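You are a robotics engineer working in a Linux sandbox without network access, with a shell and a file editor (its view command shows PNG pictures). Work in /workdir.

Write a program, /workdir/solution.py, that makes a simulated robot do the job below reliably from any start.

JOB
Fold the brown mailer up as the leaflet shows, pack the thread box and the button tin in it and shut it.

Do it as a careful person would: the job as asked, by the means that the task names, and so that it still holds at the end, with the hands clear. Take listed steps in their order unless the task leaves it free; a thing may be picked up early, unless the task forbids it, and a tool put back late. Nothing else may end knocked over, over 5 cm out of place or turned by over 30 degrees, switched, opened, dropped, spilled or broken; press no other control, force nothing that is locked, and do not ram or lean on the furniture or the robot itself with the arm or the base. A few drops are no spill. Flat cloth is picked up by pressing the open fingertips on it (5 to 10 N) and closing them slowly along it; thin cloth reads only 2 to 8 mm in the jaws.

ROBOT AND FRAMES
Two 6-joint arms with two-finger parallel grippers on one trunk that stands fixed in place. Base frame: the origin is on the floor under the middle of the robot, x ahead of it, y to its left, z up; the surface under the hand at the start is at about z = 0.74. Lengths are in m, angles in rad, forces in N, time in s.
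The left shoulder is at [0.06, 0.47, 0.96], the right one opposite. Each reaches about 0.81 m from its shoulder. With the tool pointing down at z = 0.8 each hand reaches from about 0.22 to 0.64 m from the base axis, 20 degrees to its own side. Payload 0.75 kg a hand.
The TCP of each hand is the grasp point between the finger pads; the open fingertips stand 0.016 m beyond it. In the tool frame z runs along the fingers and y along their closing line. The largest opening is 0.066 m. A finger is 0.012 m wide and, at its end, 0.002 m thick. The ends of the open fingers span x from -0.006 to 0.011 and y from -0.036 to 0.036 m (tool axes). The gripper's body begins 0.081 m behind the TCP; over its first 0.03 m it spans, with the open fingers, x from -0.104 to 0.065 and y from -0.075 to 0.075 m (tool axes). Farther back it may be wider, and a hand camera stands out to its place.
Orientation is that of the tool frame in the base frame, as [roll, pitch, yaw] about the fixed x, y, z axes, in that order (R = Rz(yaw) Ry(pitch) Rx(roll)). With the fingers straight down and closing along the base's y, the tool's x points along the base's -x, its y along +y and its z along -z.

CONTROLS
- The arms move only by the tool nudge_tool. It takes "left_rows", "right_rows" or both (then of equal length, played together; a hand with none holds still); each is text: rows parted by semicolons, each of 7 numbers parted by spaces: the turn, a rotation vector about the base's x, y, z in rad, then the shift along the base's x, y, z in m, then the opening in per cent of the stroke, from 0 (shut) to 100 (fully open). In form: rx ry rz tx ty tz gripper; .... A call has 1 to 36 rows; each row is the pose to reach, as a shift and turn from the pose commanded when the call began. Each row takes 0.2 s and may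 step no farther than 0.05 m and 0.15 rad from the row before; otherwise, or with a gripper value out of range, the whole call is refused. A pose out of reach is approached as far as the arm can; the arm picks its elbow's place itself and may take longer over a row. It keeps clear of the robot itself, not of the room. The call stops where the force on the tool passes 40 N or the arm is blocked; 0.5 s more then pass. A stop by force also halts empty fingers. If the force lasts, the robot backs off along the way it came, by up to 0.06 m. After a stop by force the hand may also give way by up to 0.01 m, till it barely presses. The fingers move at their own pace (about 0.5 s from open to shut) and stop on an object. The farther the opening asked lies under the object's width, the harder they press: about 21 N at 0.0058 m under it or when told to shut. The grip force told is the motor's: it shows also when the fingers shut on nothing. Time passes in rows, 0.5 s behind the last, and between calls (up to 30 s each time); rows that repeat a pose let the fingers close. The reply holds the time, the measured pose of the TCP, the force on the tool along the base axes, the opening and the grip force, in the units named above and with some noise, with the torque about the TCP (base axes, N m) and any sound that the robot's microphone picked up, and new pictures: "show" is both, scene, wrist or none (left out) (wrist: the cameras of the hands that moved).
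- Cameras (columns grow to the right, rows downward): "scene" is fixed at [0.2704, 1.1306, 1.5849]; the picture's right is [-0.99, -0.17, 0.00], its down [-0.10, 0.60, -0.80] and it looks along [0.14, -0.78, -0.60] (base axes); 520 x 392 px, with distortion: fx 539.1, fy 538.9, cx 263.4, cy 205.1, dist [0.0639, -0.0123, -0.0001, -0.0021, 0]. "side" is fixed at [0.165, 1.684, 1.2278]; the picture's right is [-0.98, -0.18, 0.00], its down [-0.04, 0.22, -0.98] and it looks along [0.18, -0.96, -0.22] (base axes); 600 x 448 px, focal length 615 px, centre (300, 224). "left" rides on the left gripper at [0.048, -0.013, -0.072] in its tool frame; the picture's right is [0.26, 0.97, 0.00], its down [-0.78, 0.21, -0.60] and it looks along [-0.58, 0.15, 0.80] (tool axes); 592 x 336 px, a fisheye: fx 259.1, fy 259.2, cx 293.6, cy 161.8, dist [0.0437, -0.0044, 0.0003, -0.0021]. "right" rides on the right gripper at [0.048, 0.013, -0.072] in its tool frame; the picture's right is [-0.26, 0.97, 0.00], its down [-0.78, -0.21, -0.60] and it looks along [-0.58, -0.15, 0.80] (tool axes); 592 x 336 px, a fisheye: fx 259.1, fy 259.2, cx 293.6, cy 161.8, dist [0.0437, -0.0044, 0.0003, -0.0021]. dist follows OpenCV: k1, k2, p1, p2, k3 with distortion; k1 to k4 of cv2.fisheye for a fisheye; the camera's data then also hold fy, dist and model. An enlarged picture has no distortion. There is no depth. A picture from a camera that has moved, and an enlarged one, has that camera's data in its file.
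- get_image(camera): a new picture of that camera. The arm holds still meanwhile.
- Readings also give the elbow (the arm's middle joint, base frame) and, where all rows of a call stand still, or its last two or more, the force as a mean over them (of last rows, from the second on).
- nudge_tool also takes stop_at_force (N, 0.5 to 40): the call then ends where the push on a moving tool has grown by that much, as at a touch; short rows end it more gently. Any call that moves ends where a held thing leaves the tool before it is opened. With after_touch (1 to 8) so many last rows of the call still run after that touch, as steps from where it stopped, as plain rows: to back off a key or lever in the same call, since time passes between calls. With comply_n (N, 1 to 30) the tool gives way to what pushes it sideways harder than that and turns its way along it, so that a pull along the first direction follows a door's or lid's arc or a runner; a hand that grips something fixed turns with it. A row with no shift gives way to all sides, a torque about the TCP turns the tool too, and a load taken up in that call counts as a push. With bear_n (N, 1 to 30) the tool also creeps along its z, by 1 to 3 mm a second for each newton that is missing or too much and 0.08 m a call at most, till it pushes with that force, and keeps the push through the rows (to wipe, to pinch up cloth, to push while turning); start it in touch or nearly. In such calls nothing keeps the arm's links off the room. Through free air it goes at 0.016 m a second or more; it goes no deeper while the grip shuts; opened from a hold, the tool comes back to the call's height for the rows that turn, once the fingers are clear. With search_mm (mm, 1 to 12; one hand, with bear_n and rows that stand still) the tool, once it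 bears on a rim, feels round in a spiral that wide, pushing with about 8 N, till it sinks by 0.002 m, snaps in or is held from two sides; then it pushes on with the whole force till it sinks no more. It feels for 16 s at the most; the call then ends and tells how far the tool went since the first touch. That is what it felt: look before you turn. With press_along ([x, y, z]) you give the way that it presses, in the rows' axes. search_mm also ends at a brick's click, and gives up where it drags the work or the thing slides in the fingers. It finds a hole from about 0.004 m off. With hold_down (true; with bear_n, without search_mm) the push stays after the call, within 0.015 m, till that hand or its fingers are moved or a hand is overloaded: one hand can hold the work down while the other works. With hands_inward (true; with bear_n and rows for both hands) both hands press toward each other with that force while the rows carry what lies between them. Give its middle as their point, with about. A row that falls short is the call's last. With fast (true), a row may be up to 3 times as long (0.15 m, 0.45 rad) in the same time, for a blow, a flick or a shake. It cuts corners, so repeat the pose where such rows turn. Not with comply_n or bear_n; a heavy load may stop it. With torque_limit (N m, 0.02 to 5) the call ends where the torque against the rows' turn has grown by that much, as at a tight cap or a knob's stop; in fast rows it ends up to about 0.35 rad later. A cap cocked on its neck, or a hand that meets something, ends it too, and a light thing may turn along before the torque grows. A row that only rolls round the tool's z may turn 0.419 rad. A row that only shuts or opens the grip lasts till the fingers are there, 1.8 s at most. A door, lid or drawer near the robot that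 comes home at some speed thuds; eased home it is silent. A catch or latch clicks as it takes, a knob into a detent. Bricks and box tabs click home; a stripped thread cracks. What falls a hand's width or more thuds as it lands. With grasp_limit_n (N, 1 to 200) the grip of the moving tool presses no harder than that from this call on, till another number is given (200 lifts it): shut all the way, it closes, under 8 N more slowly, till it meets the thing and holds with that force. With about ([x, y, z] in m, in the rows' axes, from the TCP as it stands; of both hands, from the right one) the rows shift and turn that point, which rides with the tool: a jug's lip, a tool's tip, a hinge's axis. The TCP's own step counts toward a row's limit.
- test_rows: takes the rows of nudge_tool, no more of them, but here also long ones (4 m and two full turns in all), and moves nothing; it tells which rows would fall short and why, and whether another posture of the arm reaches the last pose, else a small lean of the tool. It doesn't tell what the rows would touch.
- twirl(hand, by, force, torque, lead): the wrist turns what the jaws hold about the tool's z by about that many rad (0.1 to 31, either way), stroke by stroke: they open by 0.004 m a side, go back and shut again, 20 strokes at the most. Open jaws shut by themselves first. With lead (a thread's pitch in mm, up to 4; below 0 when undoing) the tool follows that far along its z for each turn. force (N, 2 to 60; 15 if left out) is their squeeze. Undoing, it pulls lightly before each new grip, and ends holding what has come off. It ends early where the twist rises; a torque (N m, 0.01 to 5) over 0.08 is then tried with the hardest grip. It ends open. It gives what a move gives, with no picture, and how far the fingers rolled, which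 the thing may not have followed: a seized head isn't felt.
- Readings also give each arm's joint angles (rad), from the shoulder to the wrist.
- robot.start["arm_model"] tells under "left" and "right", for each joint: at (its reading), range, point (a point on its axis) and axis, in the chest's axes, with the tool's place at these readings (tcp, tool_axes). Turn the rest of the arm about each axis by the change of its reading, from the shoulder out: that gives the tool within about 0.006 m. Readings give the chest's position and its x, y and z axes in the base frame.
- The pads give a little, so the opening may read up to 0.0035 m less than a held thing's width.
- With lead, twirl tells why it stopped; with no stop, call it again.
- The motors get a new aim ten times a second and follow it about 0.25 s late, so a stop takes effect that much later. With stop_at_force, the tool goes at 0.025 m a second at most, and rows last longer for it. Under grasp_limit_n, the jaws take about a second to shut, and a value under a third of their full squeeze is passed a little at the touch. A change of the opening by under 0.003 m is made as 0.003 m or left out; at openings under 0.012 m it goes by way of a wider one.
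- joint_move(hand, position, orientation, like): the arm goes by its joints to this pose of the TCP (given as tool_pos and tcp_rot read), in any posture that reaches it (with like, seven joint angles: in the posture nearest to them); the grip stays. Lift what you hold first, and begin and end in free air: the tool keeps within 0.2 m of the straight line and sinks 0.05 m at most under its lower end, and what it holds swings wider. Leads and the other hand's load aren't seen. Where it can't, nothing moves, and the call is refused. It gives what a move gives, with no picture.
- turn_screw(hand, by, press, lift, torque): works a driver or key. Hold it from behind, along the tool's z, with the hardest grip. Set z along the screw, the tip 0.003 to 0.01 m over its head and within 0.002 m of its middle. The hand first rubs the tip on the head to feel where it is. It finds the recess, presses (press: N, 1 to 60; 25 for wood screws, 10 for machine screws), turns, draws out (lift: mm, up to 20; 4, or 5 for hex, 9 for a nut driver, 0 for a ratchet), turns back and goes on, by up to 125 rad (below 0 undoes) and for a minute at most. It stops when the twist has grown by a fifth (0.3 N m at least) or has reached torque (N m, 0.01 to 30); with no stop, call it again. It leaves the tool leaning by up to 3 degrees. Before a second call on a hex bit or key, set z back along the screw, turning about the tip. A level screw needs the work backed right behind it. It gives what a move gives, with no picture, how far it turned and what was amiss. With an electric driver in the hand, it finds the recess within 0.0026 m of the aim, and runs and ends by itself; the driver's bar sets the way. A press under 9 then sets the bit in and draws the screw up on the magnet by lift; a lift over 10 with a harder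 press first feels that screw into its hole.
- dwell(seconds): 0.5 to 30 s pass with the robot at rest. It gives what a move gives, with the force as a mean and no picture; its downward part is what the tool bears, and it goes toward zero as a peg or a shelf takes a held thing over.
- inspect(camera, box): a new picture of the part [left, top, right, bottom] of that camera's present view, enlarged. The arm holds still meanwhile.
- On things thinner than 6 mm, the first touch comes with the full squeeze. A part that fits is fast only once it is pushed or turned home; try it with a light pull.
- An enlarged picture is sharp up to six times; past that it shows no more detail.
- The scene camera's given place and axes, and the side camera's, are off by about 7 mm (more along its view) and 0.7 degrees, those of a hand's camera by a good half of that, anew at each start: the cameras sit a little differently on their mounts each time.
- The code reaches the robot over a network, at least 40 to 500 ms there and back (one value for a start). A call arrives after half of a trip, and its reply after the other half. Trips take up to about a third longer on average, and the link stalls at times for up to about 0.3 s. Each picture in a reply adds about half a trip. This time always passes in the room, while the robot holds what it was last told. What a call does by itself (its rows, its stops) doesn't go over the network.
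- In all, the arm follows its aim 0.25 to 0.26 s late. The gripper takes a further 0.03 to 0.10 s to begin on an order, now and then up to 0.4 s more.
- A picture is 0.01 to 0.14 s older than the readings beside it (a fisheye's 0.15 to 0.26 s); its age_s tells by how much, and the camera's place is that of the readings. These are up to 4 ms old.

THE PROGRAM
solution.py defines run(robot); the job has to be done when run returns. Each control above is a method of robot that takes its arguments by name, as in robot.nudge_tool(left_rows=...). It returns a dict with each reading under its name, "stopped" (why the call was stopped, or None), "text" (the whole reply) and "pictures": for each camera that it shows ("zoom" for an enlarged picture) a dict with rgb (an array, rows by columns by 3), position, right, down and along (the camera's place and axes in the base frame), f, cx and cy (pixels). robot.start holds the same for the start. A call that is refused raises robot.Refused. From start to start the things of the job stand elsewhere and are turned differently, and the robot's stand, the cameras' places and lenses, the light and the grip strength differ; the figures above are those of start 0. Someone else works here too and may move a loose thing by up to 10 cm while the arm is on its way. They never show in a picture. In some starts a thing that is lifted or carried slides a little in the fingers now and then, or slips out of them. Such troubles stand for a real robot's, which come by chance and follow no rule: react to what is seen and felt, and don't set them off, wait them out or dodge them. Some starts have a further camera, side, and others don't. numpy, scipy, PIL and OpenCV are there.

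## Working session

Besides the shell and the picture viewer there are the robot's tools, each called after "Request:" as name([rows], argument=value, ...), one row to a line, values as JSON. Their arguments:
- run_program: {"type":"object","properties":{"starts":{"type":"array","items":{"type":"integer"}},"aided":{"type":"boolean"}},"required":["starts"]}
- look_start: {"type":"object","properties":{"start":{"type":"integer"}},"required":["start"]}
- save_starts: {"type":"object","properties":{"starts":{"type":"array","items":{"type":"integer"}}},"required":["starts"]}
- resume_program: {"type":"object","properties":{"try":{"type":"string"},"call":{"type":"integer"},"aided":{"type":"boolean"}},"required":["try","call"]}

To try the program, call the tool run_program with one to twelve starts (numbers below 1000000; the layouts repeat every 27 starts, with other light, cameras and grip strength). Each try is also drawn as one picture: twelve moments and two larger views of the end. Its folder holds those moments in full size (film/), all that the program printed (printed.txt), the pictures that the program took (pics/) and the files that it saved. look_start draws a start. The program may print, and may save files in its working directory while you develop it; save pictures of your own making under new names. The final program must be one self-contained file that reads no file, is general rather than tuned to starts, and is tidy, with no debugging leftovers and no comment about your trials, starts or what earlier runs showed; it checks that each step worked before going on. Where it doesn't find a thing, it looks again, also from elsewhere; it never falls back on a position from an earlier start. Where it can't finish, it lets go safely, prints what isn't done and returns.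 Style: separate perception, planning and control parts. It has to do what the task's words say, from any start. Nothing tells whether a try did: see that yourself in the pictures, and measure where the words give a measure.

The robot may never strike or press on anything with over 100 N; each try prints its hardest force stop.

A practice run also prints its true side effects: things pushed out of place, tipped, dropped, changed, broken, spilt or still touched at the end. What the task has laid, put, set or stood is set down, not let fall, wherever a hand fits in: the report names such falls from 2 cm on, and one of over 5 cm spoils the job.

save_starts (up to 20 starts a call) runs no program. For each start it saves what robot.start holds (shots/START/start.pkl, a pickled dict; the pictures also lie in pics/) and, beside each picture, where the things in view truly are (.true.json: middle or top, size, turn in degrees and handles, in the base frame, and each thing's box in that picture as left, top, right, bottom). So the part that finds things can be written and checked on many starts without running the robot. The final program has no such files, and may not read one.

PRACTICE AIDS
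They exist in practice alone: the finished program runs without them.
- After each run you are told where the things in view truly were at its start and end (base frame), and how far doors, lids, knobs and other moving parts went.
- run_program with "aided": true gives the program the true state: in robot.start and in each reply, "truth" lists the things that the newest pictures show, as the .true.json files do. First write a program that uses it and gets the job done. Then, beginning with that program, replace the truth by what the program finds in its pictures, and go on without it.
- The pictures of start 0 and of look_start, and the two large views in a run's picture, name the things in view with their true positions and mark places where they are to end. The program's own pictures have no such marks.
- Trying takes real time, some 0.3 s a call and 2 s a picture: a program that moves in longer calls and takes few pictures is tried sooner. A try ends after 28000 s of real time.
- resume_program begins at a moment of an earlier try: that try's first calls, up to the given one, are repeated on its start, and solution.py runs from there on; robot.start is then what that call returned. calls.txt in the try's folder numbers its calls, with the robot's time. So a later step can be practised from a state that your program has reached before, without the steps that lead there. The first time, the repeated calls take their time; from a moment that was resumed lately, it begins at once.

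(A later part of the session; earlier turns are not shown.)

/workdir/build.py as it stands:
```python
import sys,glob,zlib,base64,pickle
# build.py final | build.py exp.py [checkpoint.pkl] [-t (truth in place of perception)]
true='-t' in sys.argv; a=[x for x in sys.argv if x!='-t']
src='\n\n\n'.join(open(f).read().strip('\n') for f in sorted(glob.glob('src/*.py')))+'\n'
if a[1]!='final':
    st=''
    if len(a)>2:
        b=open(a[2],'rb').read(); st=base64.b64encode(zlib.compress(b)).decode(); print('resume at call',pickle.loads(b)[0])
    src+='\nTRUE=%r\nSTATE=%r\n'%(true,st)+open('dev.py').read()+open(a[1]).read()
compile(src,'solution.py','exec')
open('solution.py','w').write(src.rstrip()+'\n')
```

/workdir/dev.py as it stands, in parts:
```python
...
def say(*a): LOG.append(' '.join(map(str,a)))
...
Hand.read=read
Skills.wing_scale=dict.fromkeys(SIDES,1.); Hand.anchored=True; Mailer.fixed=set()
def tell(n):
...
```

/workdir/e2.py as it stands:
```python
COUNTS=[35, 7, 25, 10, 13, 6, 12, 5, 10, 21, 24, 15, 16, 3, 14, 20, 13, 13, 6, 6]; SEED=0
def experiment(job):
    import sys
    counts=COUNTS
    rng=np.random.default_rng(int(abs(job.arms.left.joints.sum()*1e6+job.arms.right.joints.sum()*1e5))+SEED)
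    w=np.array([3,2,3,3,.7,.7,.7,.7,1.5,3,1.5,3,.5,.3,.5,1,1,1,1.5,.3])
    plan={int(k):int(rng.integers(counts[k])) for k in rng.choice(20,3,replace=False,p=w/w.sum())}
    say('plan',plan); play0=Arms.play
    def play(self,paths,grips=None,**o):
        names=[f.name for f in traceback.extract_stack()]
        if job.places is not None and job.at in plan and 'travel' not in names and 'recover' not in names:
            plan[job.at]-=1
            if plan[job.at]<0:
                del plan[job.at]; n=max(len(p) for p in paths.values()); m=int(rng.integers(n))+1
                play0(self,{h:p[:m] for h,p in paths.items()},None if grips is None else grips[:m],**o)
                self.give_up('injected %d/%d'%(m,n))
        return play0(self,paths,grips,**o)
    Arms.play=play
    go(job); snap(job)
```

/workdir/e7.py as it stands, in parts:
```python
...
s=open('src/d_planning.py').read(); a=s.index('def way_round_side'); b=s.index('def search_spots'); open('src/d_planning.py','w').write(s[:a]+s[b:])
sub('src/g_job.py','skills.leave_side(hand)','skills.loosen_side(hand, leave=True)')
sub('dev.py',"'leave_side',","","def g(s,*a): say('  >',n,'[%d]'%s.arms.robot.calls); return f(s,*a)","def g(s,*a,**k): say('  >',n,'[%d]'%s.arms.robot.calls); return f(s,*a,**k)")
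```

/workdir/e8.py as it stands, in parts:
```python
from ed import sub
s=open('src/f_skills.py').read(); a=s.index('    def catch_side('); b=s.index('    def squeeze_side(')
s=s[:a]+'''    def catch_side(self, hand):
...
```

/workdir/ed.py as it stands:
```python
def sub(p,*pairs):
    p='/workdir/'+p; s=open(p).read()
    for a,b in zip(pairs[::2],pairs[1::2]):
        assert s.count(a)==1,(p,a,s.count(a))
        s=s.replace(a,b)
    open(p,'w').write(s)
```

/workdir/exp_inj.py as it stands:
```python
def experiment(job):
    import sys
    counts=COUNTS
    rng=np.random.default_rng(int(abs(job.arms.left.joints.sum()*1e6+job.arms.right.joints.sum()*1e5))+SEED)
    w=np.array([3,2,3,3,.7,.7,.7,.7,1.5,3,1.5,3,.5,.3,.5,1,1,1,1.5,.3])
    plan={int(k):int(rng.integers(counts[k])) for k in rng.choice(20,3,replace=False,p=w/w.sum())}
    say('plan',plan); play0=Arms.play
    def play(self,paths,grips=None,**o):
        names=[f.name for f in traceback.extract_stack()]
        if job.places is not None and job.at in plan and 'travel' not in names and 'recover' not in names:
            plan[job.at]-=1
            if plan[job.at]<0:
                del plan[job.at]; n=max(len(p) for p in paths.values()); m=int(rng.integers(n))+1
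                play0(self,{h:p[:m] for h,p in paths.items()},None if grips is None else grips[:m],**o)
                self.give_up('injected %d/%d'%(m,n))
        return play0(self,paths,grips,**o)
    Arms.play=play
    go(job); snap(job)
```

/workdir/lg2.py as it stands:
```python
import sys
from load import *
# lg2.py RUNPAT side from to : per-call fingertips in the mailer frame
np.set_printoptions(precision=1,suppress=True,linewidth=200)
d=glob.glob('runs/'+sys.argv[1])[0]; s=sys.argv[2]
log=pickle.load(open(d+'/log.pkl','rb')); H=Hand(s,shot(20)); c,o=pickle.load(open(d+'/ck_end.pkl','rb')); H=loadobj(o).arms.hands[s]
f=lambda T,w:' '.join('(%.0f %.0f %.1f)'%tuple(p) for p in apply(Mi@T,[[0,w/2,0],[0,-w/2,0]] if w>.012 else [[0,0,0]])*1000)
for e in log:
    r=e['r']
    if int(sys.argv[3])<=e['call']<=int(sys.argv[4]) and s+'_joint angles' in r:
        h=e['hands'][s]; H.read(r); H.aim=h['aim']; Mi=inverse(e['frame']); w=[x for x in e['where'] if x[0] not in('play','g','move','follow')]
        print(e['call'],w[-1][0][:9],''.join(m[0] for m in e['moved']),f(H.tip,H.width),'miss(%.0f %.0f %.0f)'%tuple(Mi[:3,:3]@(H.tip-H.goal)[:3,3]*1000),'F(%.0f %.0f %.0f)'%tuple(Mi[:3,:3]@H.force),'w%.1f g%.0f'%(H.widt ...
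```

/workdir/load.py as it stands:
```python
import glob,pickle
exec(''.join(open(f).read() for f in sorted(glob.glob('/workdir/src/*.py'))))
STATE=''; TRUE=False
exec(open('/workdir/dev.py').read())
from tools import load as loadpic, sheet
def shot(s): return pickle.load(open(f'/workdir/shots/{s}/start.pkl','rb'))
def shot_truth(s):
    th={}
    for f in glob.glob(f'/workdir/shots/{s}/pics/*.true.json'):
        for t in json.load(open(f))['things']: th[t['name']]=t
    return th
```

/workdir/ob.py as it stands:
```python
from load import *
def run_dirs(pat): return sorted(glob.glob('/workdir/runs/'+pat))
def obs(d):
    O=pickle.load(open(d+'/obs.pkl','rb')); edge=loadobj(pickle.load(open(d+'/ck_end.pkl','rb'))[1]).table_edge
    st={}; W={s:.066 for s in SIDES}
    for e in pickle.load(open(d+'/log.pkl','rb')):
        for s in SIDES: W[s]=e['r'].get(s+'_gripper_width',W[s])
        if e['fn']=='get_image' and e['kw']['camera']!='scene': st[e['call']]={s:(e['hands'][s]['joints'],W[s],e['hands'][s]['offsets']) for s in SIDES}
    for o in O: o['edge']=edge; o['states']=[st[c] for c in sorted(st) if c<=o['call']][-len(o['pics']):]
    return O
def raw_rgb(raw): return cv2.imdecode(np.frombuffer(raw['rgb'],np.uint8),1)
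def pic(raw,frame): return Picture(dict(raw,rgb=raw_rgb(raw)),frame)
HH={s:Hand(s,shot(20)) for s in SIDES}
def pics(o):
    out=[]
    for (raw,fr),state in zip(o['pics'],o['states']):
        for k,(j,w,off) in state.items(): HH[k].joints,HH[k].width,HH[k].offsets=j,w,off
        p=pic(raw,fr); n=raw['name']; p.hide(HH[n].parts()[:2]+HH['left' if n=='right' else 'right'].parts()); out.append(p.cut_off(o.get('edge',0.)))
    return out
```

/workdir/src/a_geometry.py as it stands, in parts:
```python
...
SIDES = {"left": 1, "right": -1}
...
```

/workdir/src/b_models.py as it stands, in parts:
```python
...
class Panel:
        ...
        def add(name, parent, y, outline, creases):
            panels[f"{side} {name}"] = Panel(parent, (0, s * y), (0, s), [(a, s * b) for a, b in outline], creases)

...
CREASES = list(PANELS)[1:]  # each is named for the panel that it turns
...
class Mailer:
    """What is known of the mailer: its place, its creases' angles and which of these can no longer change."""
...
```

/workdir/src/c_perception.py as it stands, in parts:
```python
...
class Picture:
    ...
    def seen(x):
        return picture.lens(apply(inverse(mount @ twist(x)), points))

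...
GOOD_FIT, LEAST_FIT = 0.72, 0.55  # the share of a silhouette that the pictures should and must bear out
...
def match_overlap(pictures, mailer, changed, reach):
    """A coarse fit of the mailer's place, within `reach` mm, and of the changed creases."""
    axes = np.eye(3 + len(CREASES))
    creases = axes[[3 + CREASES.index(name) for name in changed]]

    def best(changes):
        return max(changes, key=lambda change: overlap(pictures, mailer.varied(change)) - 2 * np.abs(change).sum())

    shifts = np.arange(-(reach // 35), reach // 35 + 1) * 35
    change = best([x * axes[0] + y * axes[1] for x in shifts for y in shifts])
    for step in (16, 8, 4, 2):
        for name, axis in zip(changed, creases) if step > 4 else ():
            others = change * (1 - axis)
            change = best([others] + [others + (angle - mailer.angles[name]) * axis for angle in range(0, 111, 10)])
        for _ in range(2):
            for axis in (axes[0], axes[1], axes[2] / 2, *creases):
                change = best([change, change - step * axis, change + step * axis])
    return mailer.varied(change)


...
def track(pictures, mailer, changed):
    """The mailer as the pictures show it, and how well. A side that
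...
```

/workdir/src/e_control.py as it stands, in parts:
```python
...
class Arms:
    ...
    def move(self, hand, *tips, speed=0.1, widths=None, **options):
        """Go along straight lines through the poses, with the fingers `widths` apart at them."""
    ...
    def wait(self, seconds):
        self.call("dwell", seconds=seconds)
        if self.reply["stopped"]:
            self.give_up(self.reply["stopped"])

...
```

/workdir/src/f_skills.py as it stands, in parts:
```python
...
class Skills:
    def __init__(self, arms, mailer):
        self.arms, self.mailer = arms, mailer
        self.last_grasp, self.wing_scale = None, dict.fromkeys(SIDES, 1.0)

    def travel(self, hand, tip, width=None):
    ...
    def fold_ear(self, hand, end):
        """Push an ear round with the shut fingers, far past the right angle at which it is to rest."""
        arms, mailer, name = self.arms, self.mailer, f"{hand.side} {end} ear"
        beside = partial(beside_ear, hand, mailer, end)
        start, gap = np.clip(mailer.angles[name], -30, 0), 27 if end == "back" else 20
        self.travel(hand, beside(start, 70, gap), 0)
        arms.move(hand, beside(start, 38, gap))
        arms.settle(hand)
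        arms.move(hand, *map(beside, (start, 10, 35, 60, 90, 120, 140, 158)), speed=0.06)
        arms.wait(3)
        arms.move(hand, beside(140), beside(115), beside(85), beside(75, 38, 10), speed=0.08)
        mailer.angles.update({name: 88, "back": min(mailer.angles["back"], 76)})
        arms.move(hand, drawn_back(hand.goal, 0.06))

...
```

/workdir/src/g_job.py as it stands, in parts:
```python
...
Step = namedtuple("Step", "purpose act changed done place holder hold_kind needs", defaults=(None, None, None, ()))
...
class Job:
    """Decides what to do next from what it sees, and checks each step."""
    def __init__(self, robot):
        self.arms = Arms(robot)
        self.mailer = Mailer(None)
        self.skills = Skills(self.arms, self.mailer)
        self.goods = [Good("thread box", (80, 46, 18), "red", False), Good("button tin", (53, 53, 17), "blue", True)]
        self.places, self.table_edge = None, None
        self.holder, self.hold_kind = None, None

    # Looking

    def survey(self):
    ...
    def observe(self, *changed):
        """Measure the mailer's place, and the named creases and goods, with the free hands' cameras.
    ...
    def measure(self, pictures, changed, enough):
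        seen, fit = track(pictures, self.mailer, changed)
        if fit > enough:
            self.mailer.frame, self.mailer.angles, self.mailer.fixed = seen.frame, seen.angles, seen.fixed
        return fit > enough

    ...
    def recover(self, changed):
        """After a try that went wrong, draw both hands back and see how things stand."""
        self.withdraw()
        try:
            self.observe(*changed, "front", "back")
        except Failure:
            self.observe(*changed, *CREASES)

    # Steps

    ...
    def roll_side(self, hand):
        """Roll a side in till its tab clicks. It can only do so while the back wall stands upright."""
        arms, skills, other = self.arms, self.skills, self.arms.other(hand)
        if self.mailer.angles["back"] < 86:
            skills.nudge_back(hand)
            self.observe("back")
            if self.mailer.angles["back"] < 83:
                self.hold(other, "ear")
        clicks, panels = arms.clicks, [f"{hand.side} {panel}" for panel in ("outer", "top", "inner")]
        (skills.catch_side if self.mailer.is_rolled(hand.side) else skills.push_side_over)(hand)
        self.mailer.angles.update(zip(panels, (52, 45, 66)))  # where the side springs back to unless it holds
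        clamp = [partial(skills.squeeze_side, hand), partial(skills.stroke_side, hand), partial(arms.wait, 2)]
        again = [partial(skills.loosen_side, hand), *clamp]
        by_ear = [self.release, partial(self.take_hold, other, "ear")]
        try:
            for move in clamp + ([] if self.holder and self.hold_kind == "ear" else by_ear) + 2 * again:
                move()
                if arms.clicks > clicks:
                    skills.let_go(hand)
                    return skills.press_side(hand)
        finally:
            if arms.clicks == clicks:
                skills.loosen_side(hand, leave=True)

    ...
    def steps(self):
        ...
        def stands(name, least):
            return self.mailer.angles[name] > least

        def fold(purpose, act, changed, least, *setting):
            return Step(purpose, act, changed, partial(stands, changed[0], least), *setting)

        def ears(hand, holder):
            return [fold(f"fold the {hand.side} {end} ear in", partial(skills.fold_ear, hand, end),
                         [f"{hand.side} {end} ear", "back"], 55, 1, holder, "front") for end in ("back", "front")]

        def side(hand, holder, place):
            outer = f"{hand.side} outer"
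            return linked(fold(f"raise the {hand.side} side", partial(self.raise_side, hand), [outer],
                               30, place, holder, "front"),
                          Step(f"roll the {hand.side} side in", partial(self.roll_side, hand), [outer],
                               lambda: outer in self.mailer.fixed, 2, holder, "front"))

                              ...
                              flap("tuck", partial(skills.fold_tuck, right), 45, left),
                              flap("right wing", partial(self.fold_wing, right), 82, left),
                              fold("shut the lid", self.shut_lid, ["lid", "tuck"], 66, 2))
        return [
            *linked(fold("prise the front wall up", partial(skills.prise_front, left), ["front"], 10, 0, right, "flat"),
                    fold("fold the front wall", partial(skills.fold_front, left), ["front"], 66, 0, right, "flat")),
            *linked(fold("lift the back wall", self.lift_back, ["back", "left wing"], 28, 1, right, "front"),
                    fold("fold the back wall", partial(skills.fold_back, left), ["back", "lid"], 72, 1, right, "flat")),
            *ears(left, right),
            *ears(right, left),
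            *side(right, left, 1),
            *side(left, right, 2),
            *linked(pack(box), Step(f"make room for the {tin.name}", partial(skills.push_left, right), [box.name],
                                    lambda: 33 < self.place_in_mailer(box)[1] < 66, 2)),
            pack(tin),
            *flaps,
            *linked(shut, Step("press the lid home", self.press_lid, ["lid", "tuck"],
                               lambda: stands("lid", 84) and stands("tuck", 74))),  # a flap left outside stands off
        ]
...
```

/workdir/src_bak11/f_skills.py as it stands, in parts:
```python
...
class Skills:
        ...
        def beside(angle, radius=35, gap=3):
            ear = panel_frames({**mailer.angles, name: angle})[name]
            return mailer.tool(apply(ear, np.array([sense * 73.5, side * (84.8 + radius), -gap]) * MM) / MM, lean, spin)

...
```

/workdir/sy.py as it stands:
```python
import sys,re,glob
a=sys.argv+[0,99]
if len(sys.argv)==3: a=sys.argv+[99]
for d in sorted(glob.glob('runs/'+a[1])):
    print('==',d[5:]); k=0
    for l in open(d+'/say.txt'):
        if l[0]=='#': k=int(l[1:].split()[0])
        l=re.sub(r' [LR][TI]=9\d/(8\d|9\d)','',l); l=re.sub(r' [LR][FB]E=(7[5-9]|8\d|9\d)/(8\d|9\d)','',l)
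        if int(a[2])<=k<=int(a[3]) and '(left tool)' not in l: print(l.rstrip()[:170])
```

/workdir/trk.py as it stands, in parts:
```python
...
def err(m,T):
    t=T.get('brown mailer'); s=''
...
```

```bash
cd /workdir && python3 sy.py 101_start604 4 8 | cut -c1-170; python3 lg2.py 101_start608 left 140 160 | cut -c1-150;  python3 lg2.py 101_start608 right 144 160 | cut -c1-150; cat mont3.py; python3 sy.py 101_start604 18 19 | cut -c1-150;  python3 sy.py 101_start606 7 9 | cut -c1-150; python3 sy.py 101_start606 15 19 | cut -c1-150
```

```text
== 101_start604
#4 [154] t283 fold the left back ear in
 O[160] q0.99 (352 204 y5) d(-2 0 -0)
 O[169] q0.99 (374 214 y1) d(2 1 0)
 O[179] q0.83 (371 213 y1) d(-1 -0 -0)  back=73/72
#5 [179] t332 fold the left front ear in
 RECOVER[186] injected 11/14 fold_ear:1597 give_up:1239
 O[196] q0.96 (370 213 y1) d(-2 1 0)  front=87/? back=73/? LFE=66/67
#6 [196] t364 fold the right back ear in
 O[203] q0.98 (370 217 y-0) d(-1 2 -0)
 O[211] q0.81 (369 215 y0) d(-2 -1 0)  back=73/73
#7 [211] t394 fold the right front ear in
 O[220] q0.85 (370 218 y-0) d(-1 2 -0)  back=74/73
#8 [220] t418 raise the right side
 O[233] q0.96 (373 221 y1) d(-2 2 0)  RO=49/?
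140 call r (152 143 6.9) (152 106 60.5) miss(2 -0 -1) F(-6 1 4) w65.7 g0  
141 call r (152 143 6.2) (152 106 59.8) miss(2 -0 -1) F(-6 -1 5) w65.7 g0  
142 call l (150 71 3.8) (151 33 57.3) miss(1 1 -2) F(-9 1 4) w65.7 g0  
143 call r (151 71 4.1) (152 33 57.6) miss(1 1 -2) F(-9 1 4) w65.7 g0  
144 call r (151 71 3.1) (151 33 56.6) miss(1 1 -2) F(-9 2 5) w65.7 g0  
145 call r (151 71 3.3) (152 33 56.8) miss(1 1 -2) F(-8 2 4) w65.7 g0  
146 call r (151 71 3.3) (152 33 56.8) miss(1 1 -2) F(-7 0 4) w65.7 g0  
147 call  (152 71 1.6) (153 33 55.0) miss(1 0 -2) F(-8 2 4) w65.7 g0  
148 call  (152 71 0.8) (153 33 54.1) miss(1 1 -3) F(-7 1 3) w65.7 g0  
149 call l (152 71 0.6) (154 33 53.9) miss(2 1 -3) F(-5 1 3) w65.7 g0  
150 call l (153 70 1.0) (154 32 54.3) miss(2 -0 -2) F(-5 2 2) w65.7 g0  
151 call l (148 117 30.9) (150 79 84.3) miss(-3 2 -4) F(12 -0 -8) w65.7 g0  
152 call l (147 150 53.7) (148 111 107.0) miss(-4 2 -5) F(-0 -2 -6) w65.7 g0  
153 call r (147 150 55.0) (149 111 108.3) miss(-3 2 -4) F(-1 -0 -7) w65.7 g0  
154 call r (147 150 55.3) (149 111 108.6) miss(-3 2 -3) F(-1 -0 -7) w65.7 g0  
155 call r (148 150 55.7) (149 111 109.0) miss(-3 2 -3) F(0 0 -6) w65.7 g0  
156 call r (148 150 56.1) (149 111 109.4) miss(-2 2 -3) F(1 -1 -6) w65.7 g0  
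157 call l (16 147 184.0) (5 104 232.3) miss(-2 1 -1) F(10 1 -3) w65.7 g0  
158 call r (14 147 184.0) (3 104 232.3) miss(-4 1 -1) F(9 0 -2) w65.7 g0  
144 call r (-53 -27 38.5) miss(-3 -3 -3) F(4 11 12) w2.7 g13  
145 call r (-52 -26 39.1) miss(-2 -3 -3) F(-1 -3 4) w2.7 g14  
146 call r (-66 -26 39.2) (-40 -26 39.1) miss(-2 -3 -3) F(2 2 2) w25.6 g0  
147 call  (-65 -26 39.4) (-40 -26 39.2) miss(-2 -3 -3) F(2 3 2) w25.6 g0  
148 call  (-67 -29 35.2) (-42 -29 35.0) miss(-2 -3 -4) F(0 2 3) w25.6 g0  
149 call l (-67 -29 33.7) (-42 -29 33.5) miss(-2 -3 -6) F(-1 -2 2) w25.6 g0  
150 call l (-68 -29 33.5) (-42 -29 33.3) miss(-2 -3 -6) F(-2 -2 3) w25.6 g0  
151 call l (-68 -30 32.7) (-42 -30 32.5) miss(-3 -4 -7) F(-1 -3 2) w25.6 g0  
152 call l (-68 -30 32.7) (-42 -30 32.5) miss(-3 -4 -7) F(-2 -3 2) w25.6 g0  
153 call r (-68 -30 32.7) (-42 -30 32.5) miss(-3 -4 -7) F(-1 -4 3) w25.6 g0  
154 call r (-70 -30 31.7) (-41 -30 31.4) miss(-3 -4 -8) F(3 4 3) w29.6 g0  
155 call r (-67 -66 70.4) (-37 -66 70.2) miss(0 -1 -8) F(8 15 -6) w29.6 g0  
156 call r (-68 -95 100.8) (-38 -95 100.5) miss(-0 -2 -7) F(6 12 -5) w29.6 g0  
157 call l (-68 -95 100.2) (-39 -95 99.9) miss(-1 -3 -7) F(6 12 -4) w29.6 g0  
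158 call r (4 -104 233.1) (12 -148 184.8) miss(1 -1 -0) F(-11 -13 -2) w65.7 g0  
import sys, glob, cv2, numpy as np
d, out = sys.argv[1], sys.argv[2]
fs = sorted(glob.glob(f"runs/{d}/pics/*.png"), key=lambda s:int(s.split('/')[-1].split('_')[0]))
tiles=[]
for k in map(int, sys.argv[3:]):
    f=fs[k]
    im = cv2.resize(cv2.imread(f),(444,252), interpolation=cv2.INTER_AREA)
    cv2.putText(im, f"{k}:"+f.split('/')[-1][:-4], (3,15), 0, 0.55, (0,255,255), 1)
    tiles.append(im)
while len(tiles)%4: tiles.append(0*tiles[0])
cv2.imwrite(out, np.vstack([np.hstack(tiles[i:i+4]) for i in range(0,len(tiles),4)]))
== 101_start604
#18 [610] t1131 shut the lid
 RECOVER[618] injected 2/3 shut_lid:2053 shut_lid:1793 press_lid:1797 give_up:1239
 O[626] q0.81 (332 87 y2) d(-3 1 0)  front=90/? back=90/? lid=83/86 tuck=85/? LT=84/37 LI=96/-0 LFE=90/66 LW=-33/89 RT=84/94 RW=36/89
#19 [626] t1162 press the lid home
 O[635] q0.72 (333 88 y2) d(-1 1 0)  lid=87/? tuck=87/? LO=91/4 LT=84/37 LI=96/-0 LFE=90/66 RT=84/94
 O[639] q0.73 (333 88 y2) d(-1 1 0)  lid=83/91 tuck=89/? LO=91/4 LT=84/37 LI=96/-0 LFE=90/66 RT=84/94
 RECOVER[639] it did not hold
 O[643] q0.71 (333 88 y2) d(-1 1 0)  front=90/? back=91/? lid=86/? tuck=85/? LO=91/4 LT=84/37 LI=96/-0 LFE=90/66 RT=84/94
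 O[647] q0.75 (332 89 y2) d(-2 2 -0)  front=90/? back=91/? lid=81/91 tuck=89/? LO=91/4 LT=84/37 LI=96/-0 LFE=90/66 RT=84/94
 O[656] q0.72 (333 90 y2) d(-1 3 0)  lid=80/? tuck=90/? LO=91/4 LT=84/37 LI=96/-0 LFE=90/66 RT=84/94
 O[660] q0.75 (332 90 y2) d(-2 3 -0)  lid=83/91 tuck=85/? LO=91/4 LT=84/37 LI=96/-0 LFE=90/66 RT=84/94
 RECOVER[660] it did not hold
 O[664] q0.73 (333 89 y2) d(-1 2 -0)  front=90/? back=91/? lid=86/? tuck=85/? LO=91/4 LT=84/37 LI=96/-0 LFE=90/66 RT=84/94
  S[676]  (334 87 741 y2 t0) front=89 back=91 lid=91 tuck=88 LO=4 LT=37 LFE=66 LBE=84 LW=89
== 101_start606
#7 [250] t429 fold the right front ear in
 O[259] q0.70 (369 214 y-1) d(0 -3 1)  back=72/72
 O[261] q0.72 (369 213 y-1) d(0 -4 1)  back=72/72 RFE=-6/80
 RECOVER[261] it did not hold
 O[269] q0.92 (369 216 y-1) d(-1 -0 0)  front=86/? back=72/? RFE=72/80
#8 [269] t468 raise the right side
 O[276] q0.98 (370 215 y-0) d(-1 -2 1)  RFE=72/80
 O[288] q0.97 (371 217 y0) d(-1 -2 0)  RO=50/48 RFE=72/83
#9 [288] t499 roll the right side in
 O[292] q0.93 (369 84 y-0) d(-2 -5 -0)  RFE=72/82
 O[299] q0.99 (369 89 y-0) d(-2 -1 1)  back=89/88 RFE=71/82
  > loosen_side [309]
 RECOVER[310] injected 3/3 roll_side:2016 stroke_side:1655 set_grip:1299 give_up:1239
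 O[322] q0.99 (368 92 y-1) d(-1 -1 -0)  front=86/? back=88/? RO=50/50 RT=45/51 RFE=71/82
 O[331] q0.99 (369 88 y1) d(-2 -2 1)  RFE=71/84
  > catch_side [331]
  [341] heard click
 O[353] q0.96 (368 91 y-1) d(-1 -3 0)  RO=90/90 RT=84/83 RBE=90/?
== 101_start606
#15 [472] t825 fold the left wing in
 O[480] q0.82 (372 73 y3) d(-0 -2 -0)
 O[499] q0.82 (370 73 y2) d(-2 -0 1)  LW=91/88
#16 [499] t878 fold the tuck in
 O[507] q0.83 (370 71 y4) d(-2 1 1)
 O[519] q0.69 (373 70 y5) d(2 -4 0)  tuck=61/60
 O[521] q0.80 (372 70 y5) d(1 -4 1)  tuck=61/60 LT=84/89
#17 [521] t919 fold the right wing in
 O[540] q0.69 (341 69 y-8) d(-8 -1 1)  lid=2/8 tuck=66/60 LT=84/94 RW=135/21
 O[544] q0.74 (347 69 y-9) d(-2 -1 0)  lid=7/8 LT=84/94 RW=21/21
 RECOVER[544] it did not hold
 O[548] q0.69 (349 69 y-9) d(-0 -1 0)  front=89/? back=92/? LT=84/94 RW=19/21
 O[552] q0.81 (349 69 y-9) d(-0 -1 0)  front=89/? back=92/91 LT=84/94 RW=19/21
 O[562] q0.94 (370 88 y1) d(-1 0 0)  LT=84/94
 O[582] q0.87 (363 84 y-1) d(-0 -1 0)  LT=84/94 RW=69/74
 RECOVER[582] it did not hold
 O[586] q0.84 (363 84 y-1) d(0 -1 0)  front=89/? back=91/? LT=84/94 LW=83/88 RW=75/74
 O[594] q0.90 (362 81 y1) d(-3 0 0)  LT=84/94 LW=83/88
 O[614] q0.88 (362 81 y-0) d(-0 -0 -0)  LT=84/95 LW=83/88 RW=87/92
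#18 [614] t1085 shut the lid
 O[627] q0.99 (364 82 y-0) d(-1 -0 -0)  lid=90/? tuck=90/? LT=84/94
#19 [627] t1123 press the lid home
  S[639]  (365 82 741 y0 t0) front=89 back=91 lid=91 tuck=88 LO=90 LT=94 LI=86 LFE=89 LBE=90 LW=89 RT=87
```

```bash
cd /workdir; cat > t_st.py <<'E'
import re,glob,collections,numpy as np,pickle
from ob import *
E=collections.defaultdict(list)
for d in sorted(glob.glob('runs/08[678]_start*')+glob.glob('runs/101_start*')+glob.glob('runs/076_start*')+glob.glob('runs/072_start*')):
    step=-1
    for l in open(d+'/say.txt'):
        if l[0]=='#': step=int(l[1:].split()[0])
        m=re.match(r' O\[\d+\] q([\d.]+)',l)
        if not m: continue
        q=float(m[1])
        for n,a,b in re.findall(r'(\w+)=(-?\d+)/(-?\d+|\?)',l):
            if step in(4,5,6,7) and n==['LBE','LFE','RBE','RFE'][step-4] and q>.72: E[n].append((int(a),b,d[-3:]))
            if (step,n) in((8,'RO'),(10,'LO')) and q>.72: E['raise'].append((int(a),b,d[-3:]))
            if (step,n) in((9,'RO'),(11,'LO')) and int(a)>85: E['held'].append((q,b,d[-3:]))
for k,v in E.items(): print(k,len(v),sorted(v)[:14])
E
python3 t_st.py
```

```text
LBE 67 [(84, '90', '600'), (88, '87', '134'), (88, '87', '602'), (88, '88', '128'), (88, '88', '236'), (88, '88', '327'), (88, '88', '332'), (88, '88', '339'), (88, '88', '548'), (88, '88', '553'), (88, '88', '603'), (88, '88', '606'), (88, '88', 'rt9'), (88, '89', '108')]
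LFE 69 [(51, '50', '122'), (54, '50', '122'), (66, '67', '604'), (77, '90', '236'), (77, '90', 't26'), (78, '90', '552'), (80, '94', '602'), (84, '90', '227'), (84, '90', '261'), (84, '90', 'rt4'), (84, '91', '116'), (84, '91', 't21'), (84, '92', '134'), (84, '92', '327')]
RBE 68 [(-13, '-14', '332'), (-12, '-13', '607'), (-1, '-1', '601'), (78, '84', '601'), (84, '88', '605'), (84, '88', '606'), (87, '90', '119'), (88, '87', '255'), (88, '87', '609'), (88, '88', '108'), (88, '88', '109'), (88, '88', '113'), (88, '88', '116'), (88, '88', '131')]
RFE 69 [(-8, '-7', '603'), (-5, '-5', '602'), (0, '86', '269'), (0, '86', '562'), (71, '78', '243'), (71, '83', '339'), (72, '80', '606'), (72, '82', '250'), (72, '84', '602'), (73, '81', '128'), (73, '81', '341'), (73, '81', '548'), (73, '81', '553'), (73, '81', '564')]
raise 138 [(-1, '?', '328'), (2, '?', '328'), (17, '?', '604'), (18, '?', '604'), (18, '?', '604'), (23, '?', '604'), (23, '?', '604'), (28, '?', '604'), (29, '?', '604'), (29, '?', '604'), (30, '?', '604'), (47, '?', '113'), (48, '48', '255'), (48, '?', '128')]
held 99 [(0.45, '52', '119'), (0.46, '52', '119'), (0.47, '52', '119'), (0.5, '52', '119'), (0.55, '?', '604'), (0.58, '?', '604'), (0.59, '90', '269'), (0.61, '?', '604'), (0.65, '?', '601'), (0.66, '?', '269'), (0.67, '90', '601'), (0.71, '90', '269'), (0.72, '90', '601'), (0.79, '?', '332')]
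```

```bash
cd /workdir && python3 - <<'E'
from ed import sub
sub('src/c_perception.py',
'''    shifts = np.arange(-(reach // 35), reach // 35 + 1) * 35
    change = best([x * axes[0] + y * axes[1] for x in shifts for y in shifts])
''','''    shifts, turns = np.arange(-reach, reach + 1, 35), np.arange(-reach, reach + 1, 70) / 3.5
    change = best([np.array([x, y, turn]) @ axes[:3] for x in shifts for y in shifts for turn in turns])
''')
sub('src/f_skills.py',
'''        self.last_grasp, self.wing_scale = None, dict.fromkeys(SIDES, 1.0)
''','''        self.last_grasp, self.wing_scale, self.swept_ears = None, dict.fromkeys(SIDES, 1.0), set()
''',
'''        arms.wait(3)
        arms.move(hand, beside(140), beside(115)''','''        arms.wait(3)
        self.swept_ears.add(name)
        arms.move(hand, beside(140), beside(115)''')
sub('src/g_job.py',
'''        self.holder, self.hold_kind = None, None

''','''        self.holder, self.hold_kind = None, None
        self.tab_heard = False

''',
'''        seen, fit = track(pictures, self.mailer, changed)
''','''        seen, fit = track(pictures, self.mailer, changed)
        if seen.fixed != self.mailer.fixed and not self.tab_heard:  # then the side must be plainly seen to hold
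            enough = GOOD_FIT
''',
'''        try:
            self.observe(*changed, "front", "back")
        except Failure:
            self.observe(*changed, *CREASES)
''','''        for _ in range(2):  # the mailer may still move between the first looks
            with suppress(Failure):
                return self.observe(*changed, "front", "back")
        self.observe(*changed, *CREASES)
''',
'''            if arms.clicks == clicks:
                skills.loosen_side''','''            self.tab_heard = arms.clicks > clicks
            if not self.tab_heard:
                skills.loosen_side''',
'''        def ears(hand, holder):
            return [fold(f"fold the {hand.side} {end} ear in", partial(skills.fold_ear, hand, end),
                         [f"{hand.side} {end} ear", "back"], 55, 1, holder, "front") for end in ("back", "front")]
''','''        def ear(hand, end, holder):  # an ear that is not swept all the way springs back over the side
            name = f"{hand.side} {end} ear"
            return Step(f"fold the {name} in", partial(skills.fold_ear, hand, end), [name, "back"],
                        lambda: name in skills.swept_ears and stands(name, 64), 1, holder, "front")
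''',
'''            *ears(left, right),
            *ears(right, left),
''','''            ear(left, "back", right),
            ear(left, "front", right),
            ear(right, "back", left),
            ear(right, "front", left),
''',
'''                               30, place, holder, "front"),''','''                               38, place, holder, "front"),''')
sub('dev.py',"Skills.wing_scale=dict.fromkeys(SIDES,1.);","Skills.wing_scale=dict.fromkeys(SIDES,1.); Skills.swept_ears=set(); Job.tab_heard=False;")
E
python3 lint.py; head -12 ob.py | cut -c1-160; cat > t_608.py <<'E'
from trk import *
d=run_dirs('101_start608')[0]
for k,o in enumerate(obs(d)):
    if o['call']>=160:
        M=Mailer(o['frame'],{n:o['angles'][n] for n in CREASES},o.get('fixed',())); t=time.time()
        m,q=track(pics(o),M,['back','left wing','front']); print(o['call'],'%.1fs q%.2f'%(time.time()-t,q),err(m,o['truth']))
E
python3 t_608.py
```

```text
unused [('run', 2148), ('hold_flat', 1372), ('hold_floor', 1375), ('hold_front', 1378), ('hold_side', 1383), ('hold_ear', 1388)]
triple blank []
from load import *
def run_dirs(pat): return sorted(glob.glob('/workdir/runs/'+pat))
def obs(d):
    O=pickle.load(open(d+'/obs.pkl','rb')); edge=loadobj(pickle.load(open(d+'/ck_end.pkl','rb'))[1]).table_edge
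    st={}; W={s:.066 for s in SIDES}
    for e in pickle.load(open(d+'/log.pkl','rb')):
        for s in SIDES: W[s]=e['r'].get(s+'_gripper_width',W[s])
        if e['fn']=='get_image' and e['kw']['camera']!='scene': st[e['call']]={s:(e['hands'][s]['joints'],W[s],e['hands'][s]['offsets']) for s in SIDES}
    for o in O: o['edge']=edge; o['states']=[st[c] for c in sorted(st) if c<=o['call']][-len(o['pics']):]
    return O
def raw_rgb(raw): return cv2.imdecode(np.frombuffer(raw['rgb'],np.uint8),1)
def pic(raw,frame): return Picture(dict(raw,rgb=raw_rgb(raw)),frame)
160 2.4s q0.19 d(25.0 7.4 -3.9) back=80/1 LW=-81/2
164 5.0s q0.31 d(-6.5 3.8 -0.8) front=82/79 back=68/0 LW=108/1
168 7.8s q0.49 d(-2.3 0.3 -1.1) 
172 2.4s q0.99 d(-3.0 -0.3 -1.1) 
176 5.0s q0.99 d(-2.8 -0.3 -1.2) 
180 8.1s q0.98 d(-2.8 0.0 -1.1) 
```

```bash
cd /workdir; rm -rf src_bak17b; cp -r src src_bak17b; (nohup python3 ev.py c17b '088_*' '087_*' > ev_c17.out 2>&1 &); (echo "COUNTS=[35, 7, 25, 10, 13, 6, 12, 5, 10, 21, 24, 15, 16, 3, 14, 20, 13, 13, 6, 6]; SEED=1"; cat exp_inj.py) > e2.py; python3 build.py e2.py; diff <(cat src_bak15b/*.py) <(cat src/*.py) | grep -c '^[<>]'
```

```text
55
```

Request:
run_program(starts=[610,611,612,613,614,615,616,617,618,619], aided=true)

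```text
start 610: the program ran to its end; ended at 1056 s after 540 calls; force stops 0; side effects: none; picture: runs/102_start610/film.png
truly, at the start (base frame, m): brown mailer middle [0.349, 0.145, 0.741], turned -116.0 degrees; thread box middle [0.386, -0.121, 0.753], turned 24.0 degrees; brown mailer inside top [0.352, 0.143, 0.743], turned -116.0 degrees; button tin middle [0.426, -0.196, 0.752], turned 38.0 degrees; brown mailer left outer wall middle [0.4, 0.252, 0.741], turned to -0.0 degrees (shut 90.0, open 0.0); brown mailer left front ear middle [0.324, 0.276, 0.741], turned to -0.0 degrees (shut 90.0, open 0.0); brown mailer front wall middle [0.276, 0.18, 0.741], turned to 0.0 degrees (shut 90.0, open 0.0); brown mailer left wall top middle [0.414, 0.281, 0.741], turned to -0.0 degrees (shut 90.0, open 0.0); brown mailer left back ear middle [0.467, 0.208, 0.741], turned to 0.0 degrees (shut 90.0, open 0.0); brown mailer back wall middle [0.422, 0.11, 0.741], turned to -0.0 degrees (shut 90.0, open 0.0); brown mailer left inner wall middle [0.428, 0.31, 0.741], turned to -0.0 degrees (shut 90.0, open 0.0); brown mailer right inner wall middle [0.27, -0.02, 0.741], turned to -0.0 degrees (shut 90.0, open 0.0); brown mailer right outer wall middle [0.298, 0.039, 0.741], turned to -0.0 degrees (shut 90.0, open 0.0); brown mailer left lid wing middle [0.536, 0.164, 0.741], turned to 0.0 degrees (shut 90.0, open 0.0); brown mailer right front ear middle [0.231, 0.083, 0.741], turned to -0.0 degrees (shut 90.0, open 0.0); brown mailer lid middle [0.494, 0.076, 0.741], turned to -0.0 degrees (shut 90.0, open 0.0)
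truly, at the end (base frame, m): brown mailer middle [0.348, 0.097, 0.741], turned -89.0 degrees; thread box middle [0.353, 0.143, 0.752], turned -10.0 degrees; brown mailer inside top [0.352, 0.098, 0.743], turned -89.0 degrees; button tin middle [0.354, 0.072, 0.751], turned 46.0 degrees; brown mailer left wall top middle [0.346, 0.183, 0.8], turned to 93.5 degrees (shut 90.0, open 0.0); brown mailer left outer wall middle [0.346, 0.186, 0.771], turned to 89.5 degrees (shut 90.0, open 0.0); brown mailer left lid wing middle [0.348, 0.175, 0.777], turned to 89.0 degrees (shut 90.0, open 0.0); brown mailer left inner wall middle [0.346, 0.179, 0.771], turned to 85.8 degrees (shut 90.0, open 0.0); brown mailer left front ear middle [0.317, 0.182, 0.77], turned to 89.4 degrees (shut 90.0, open 0.0); brown mailer left back ear middle [0.375, 0.183, 0.769], turned to 89.5 degrees (shut 90.0, open 0.0); brown mailer lid middle [0.348, 0.097, 0.798], turned to 91.4 degrees (shut 90.0, open 0.0); goods tray middle [0.405, -0.157, 0.746], turned 28.0 degrees; brown mailer back wall middle [0.399, 0.099, 0.771], turned to 91.3 degrees (shut 90.0, open 0.0); brown mailer front wall middle [0.296, 0.096, 0.771], turned to 89.1 degrees (shut 90.0, open 0.0); brown mailer tuck flap middle [0.299, 0.096, 0.77], turned to 88.2 degrees (shut 90.0, open 0.0); brown mailer right wall top middle [0.35, 0.012, 0.801], turned to 88.1 degrees (shut 90.0, open 0.0)
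truly, parts that move: brown mailer left outer wall turns from 90 (shut) to 0 (open) degrees: -0 at the start, -0 to 90.5 on the way, 89.5 at the end; brown mailer left front ear turns from 90 (shut) to 0 (open) degrees: -0 at the start, -23.1 to 164 on the way, 89.4 at the end; brown mailer front wall turns from 90 (shut) to 0 (open) degrees: 0 at the start, 0 to 146.5 on the way, 89.1 at the end; brown mailer left wall top turns from 90 (shut) to 0 (open) degrees: -0 at the start, -0 to 98.2 on the way, 93.5 at the end; brown mailer left back ear turns from 90 (shut) to 0 (open) degrees: 0 at the start, -31.9 to 156.7 on the way, 89.5 at the end; brown mailer back wall turns from 90 (shut) to 0 (open) degrees: -0 at the start, -0 to 149.3 on the way, 91.3 at the end; brown mailer left inner wall turns from 90 (shut) to 0 (open) degrees: -0 at the start, -0.1 to 111.6 on the way, 85.8 at the end; brown mailer right inner wall turns from 90 (shut) to 0 (open) degrees: -0 at the start, -0 to 111.1 on the way, 91.2 at the end
step 20 DONE

start 611: the program ran to its end; ended at 1056 s after 575 calls; force stops 0; side effects: none; picture: runs/102_start611/film.png
truly, at the start (base frame, m): brown mailer middle [0.356, -0.011, 0.741], turned -81.0 degrees; thread box middle [0.467, -0.276, 0.753], turned 23.0 degrees; brown mailer inside top [0.36, -0.011, 0.743], turned -81.0 degrees; button tin middle [0.506, -0.352, 0.752], turned 37.0 degrees; goods tray middle [0.485, -0.311, 0.746], turned 27.0 degrees; brown mailer right inner wall middle [0.384, -0.192, 0.741], turned to -0.0 degrees (shut 90.0, open 0.0); brown mailer right wall top middle [0.379, -0.161, 0.741], turned to -0.0 degrees (shut 90.0, open 0.0); brown mailer left front ear middle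 [0.261, 0.083, 0.741], turned to -0.0 degrees (shut 90.0, open 0.0); brown mailer front wall middle [0.276, -0.024, 0.741], turned to 0.0 degrees (shut 90.0, open 0.0); brown mailer left outer wall middle [0.338, 0.105, 0.741], turned to -0.0 degrees (shut 90.0, open 0.0); brown mailer right outer wall middle [0.374, -0.128, 0.741], turned to -0.0 degrees (shut 90.0, open 0.0); brown mailer left wall top middle [0.333, 0.138, 0.741], turned to -0.0 degrees (shut 90.0, open 0.0); brown mailer right back ear middle [0.451, -0.106, 0.741], turned to 0.0 degrees (shut 90.0, open 0.0); brown mailer left inner wall middle [0.328, 0.169, 0.741], turned to -0.0 degrees (shut 90.0, open 0.0); brown mailer left back ear middle [0.419, 0.107, 0.741], turned to 0.0 degrees (shut 90.0, open 0.0); brown mailer right front ear middle [0.294, -0.13, 0.741], turned to -0.0 degrees (shut 90.0, open 0.0)
truly, at the end (base frame, m): brown mailer middle [0.35, 0.091, 0.741], turned -90.0 degrees; thread box middle [0.357, 0.136, 0.752], turned 171.0 degrees; brown mailer inside top [0.354, 0.091, 0.743], turned -90.0 degrees; button tin middle [0.352, 0.065, 0.751], turned 38.0 degrees; brown mailer left wall top middle [0.35, 0.176, 0.8], turned to 94.0 degrees (shut 90.0, open 0.0); brown mailer left outer wall middle [0.35, 0.18, 0.771], turned to 89.6 degrees (shut 90.0, open 0.0); brown mailer left lid wing middle [0.351, 0.169, 0.777], turned to 89.0 degrees (shut 90.0, open 0.0); brown mailer left front ear middle [0.321, 0.176, 0.77], turned to 89.4 degrees (shut 90.0, open 0.0); brown mailer left inner wall middle [0.35, 0.173, 0.771], turned to 85.3 degrees (shut 90.0, open 0.0); brown mailer left back ear middle [0.379, 0.176, 0.769], turned to 89.5 degrees (shut 90.0, open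 0.0); goods tray middle [0.485, -0.311, 0.746], turned 27.0 degrees; brown mailer lid middle [0.35, 0.091, 0.798], turned to 91.4 degrees (shut 90.0, open 0.0); brown mailer front wall middle [0.298, 0.092, 0.771], turned to 89.2 degrees (shut 90.0, open 0.0); brown mailer tuck flap middle [0.301, 0.091, 0.77], turned to 88.1 degrees (shut 90.0, open 0.0); brown mailer back wall middle [0.401, 0.091, 0.771], turned to 91.2 degrees (shut 90.0, open 0.0); brown mailer right wall top middle [0.349, 0.006, 0.801], turned to 82.8 degrees (shut 90.0, open 0.0)
truly, parts that move: brown mailer right inner wall turns from 90 (shut) to 0 (open) degrees: -0 at the start, -0 to 110.4 on the way, 96.5 at the end; brown mailer right wall top turns from 90 (shut) to 0 (open) degrees: -0 at the start, -0 to 95 on the way, 82.8 at the end; brown mailer left front ear turns from 90 (shut) to 0 (open) degrees: -0 at the start, -21.2 to 165.6 on the way, 89.4 at the end; brown mailer front wall turns from 90 (shut) to 0 (open) degrees: 0 at the start, 0 to 145.9 on the way, 89.2 at the end; brown mailer left outer wall turns from 90 (shut) to 0 (open) degrees: -0 at the start, -0 to 90.5 on the way, 89.6 at the end; brown mailer right outer wall turns from 90 (shut) to 0 (open) degrees: -0 at the start, -0 to 90.4 on the way, 89.6 at the end; brown mailer left wall top turns from 90 (shut) to 0 (open) degrees: -0 at the start, -0.2 to 99 on the way, 94 at the end; brown mailer right back ear turns from 90 (shut) to 0 (open) degrees: 0 at the start, -31 to 155.3 on the way, 89.5 at the end
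step 20 DONE

start 612: the program ran to its end; ended at 1020 s after 544 calls; force stops 0; side effects: none; picture: runs/102_start612/film.png
truly, at the start (base frame, m): brown mailer middle [0.372, 0.097, 0.741], turned -76.0 degrees; thread box middle [0.411, -0.338, 0.753], turned 167.0 degrees; brown mailer inside top [0.376, 0.098, 0.743], turned -76.0 degrees; button tin middle [0.424, -0.254, 0.752], turned -179.0 degrees; goods tray middle [0.417, -0.298, 0.746], turned 171.0 degrees; brown mailer right inner wall middle [0.416, -0.081, 0.741], turned to -0.0 degrees (shut 90.0, open 0.0); brown mailer front wall middle [0.294, 0.077, 0.741], turned to 0.0 degrees (shut 90.0, open 0.0); brown mailer right wall top middle [0.408, -0.05, 0.741], turned to -0.0 degrees (shut 90.0, open 0.0); brown mailer right front ear middle [0.321, -0.027, 0.741], turned to -0.0 degrees (shut 90.0, open 0.0); brown mailer left front ear middle [0.269, 0.182, 0.741], turned to -0.0 degrees (shut 90.0, open 0.0); brown mailer right outer wall middle [0.4, -0.018, 0.741], turned to -0.0 degrees (shut 90.0, open 0.0); brown mailer left outer wall middle [0.344, 0.211, 0.741], turned to -0.0 degrees (shut 90.0, open 0.0); brown mailer back wall middle [0.451, 0.116, 0.741], turned to -0.0 degrees (shut 90.0, open 0.0); brown mailer left wall top middle [0.336, 0.243, 0.741], turned to -0.0 degrees (shut 90.0, open 0.0); brown mailer right back ear middle [0.475, 0.012, 0.741], turned to 0.0 degrees (shut 90.0, open 0.0); brown mailer left back ear middle [0.423, 0.22, 0.741], turned to 0.0 degrees (shut 90.0, open 0.0)
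truly, at the end (base frame, m): brown mailer middle [0.359, 0.088, 0.741], turned -87.0 degrees; thread box middle [0.363, 0.136, 0.752], turned -6.0 degrees; brown mailer inside top [0.363, 0.088, 0.743], turned -87.0 degrees; button tin middle [0.359, 0.065, 0.751], turned 174.0 degrees; brown mailer left wall top middle [0.355, 0.173, 0.801], turned to 85.3 degrees (shut 90.0, open 0.0); goods tray middle [0.417, -0.298, 0.746], turned 171.0 degrees; brown mailer left outer wall middle [0.354, 0.176, 0.771], turned to 89.5 degrees (shut 90.0, open 0.0); brown mailer left lid wing middle [0.356, 0.165, 0.777], turned to 89.0 degrees (shut 90.0, open 0.0); brown mailer left inner wall middle [0.355, 0.169, 0.772], turned to 94.0 degrees (shut 90.0, open 0.0); brown mailer left back ear middle [0.383, 0.174, 0.769], turned to 89.5 degrees (shut 90.0, open 0.0); brown mailer left front ear middle [0.325, 0.171, 0.77], turned to 89.4 degrees (shut 90.0, open 0.0); brown mailer lid middle [0.359, 0.088, 0.798], turned to 91.4 degrees (shut 90.0, open 0.0); brown mailer back wall middle [0.41, 0.091, 0.771], turned to 91.3 degrees (shut 90.0, open 0.0); brown mailer front wall middle [0.307, 0.085, 0.771], turned to 89.1 degrees (shut 90.0, open 0.0); brown mailer tuck flap middle [0.31, 0.085, 0.77], turned to 88.2 degrees (shut 90.0, open 0.0); brown mailer right wall top middle [0.363, 0.003, 0.8], turned to 92.0 degrees (shut 90.0, open 0.0)
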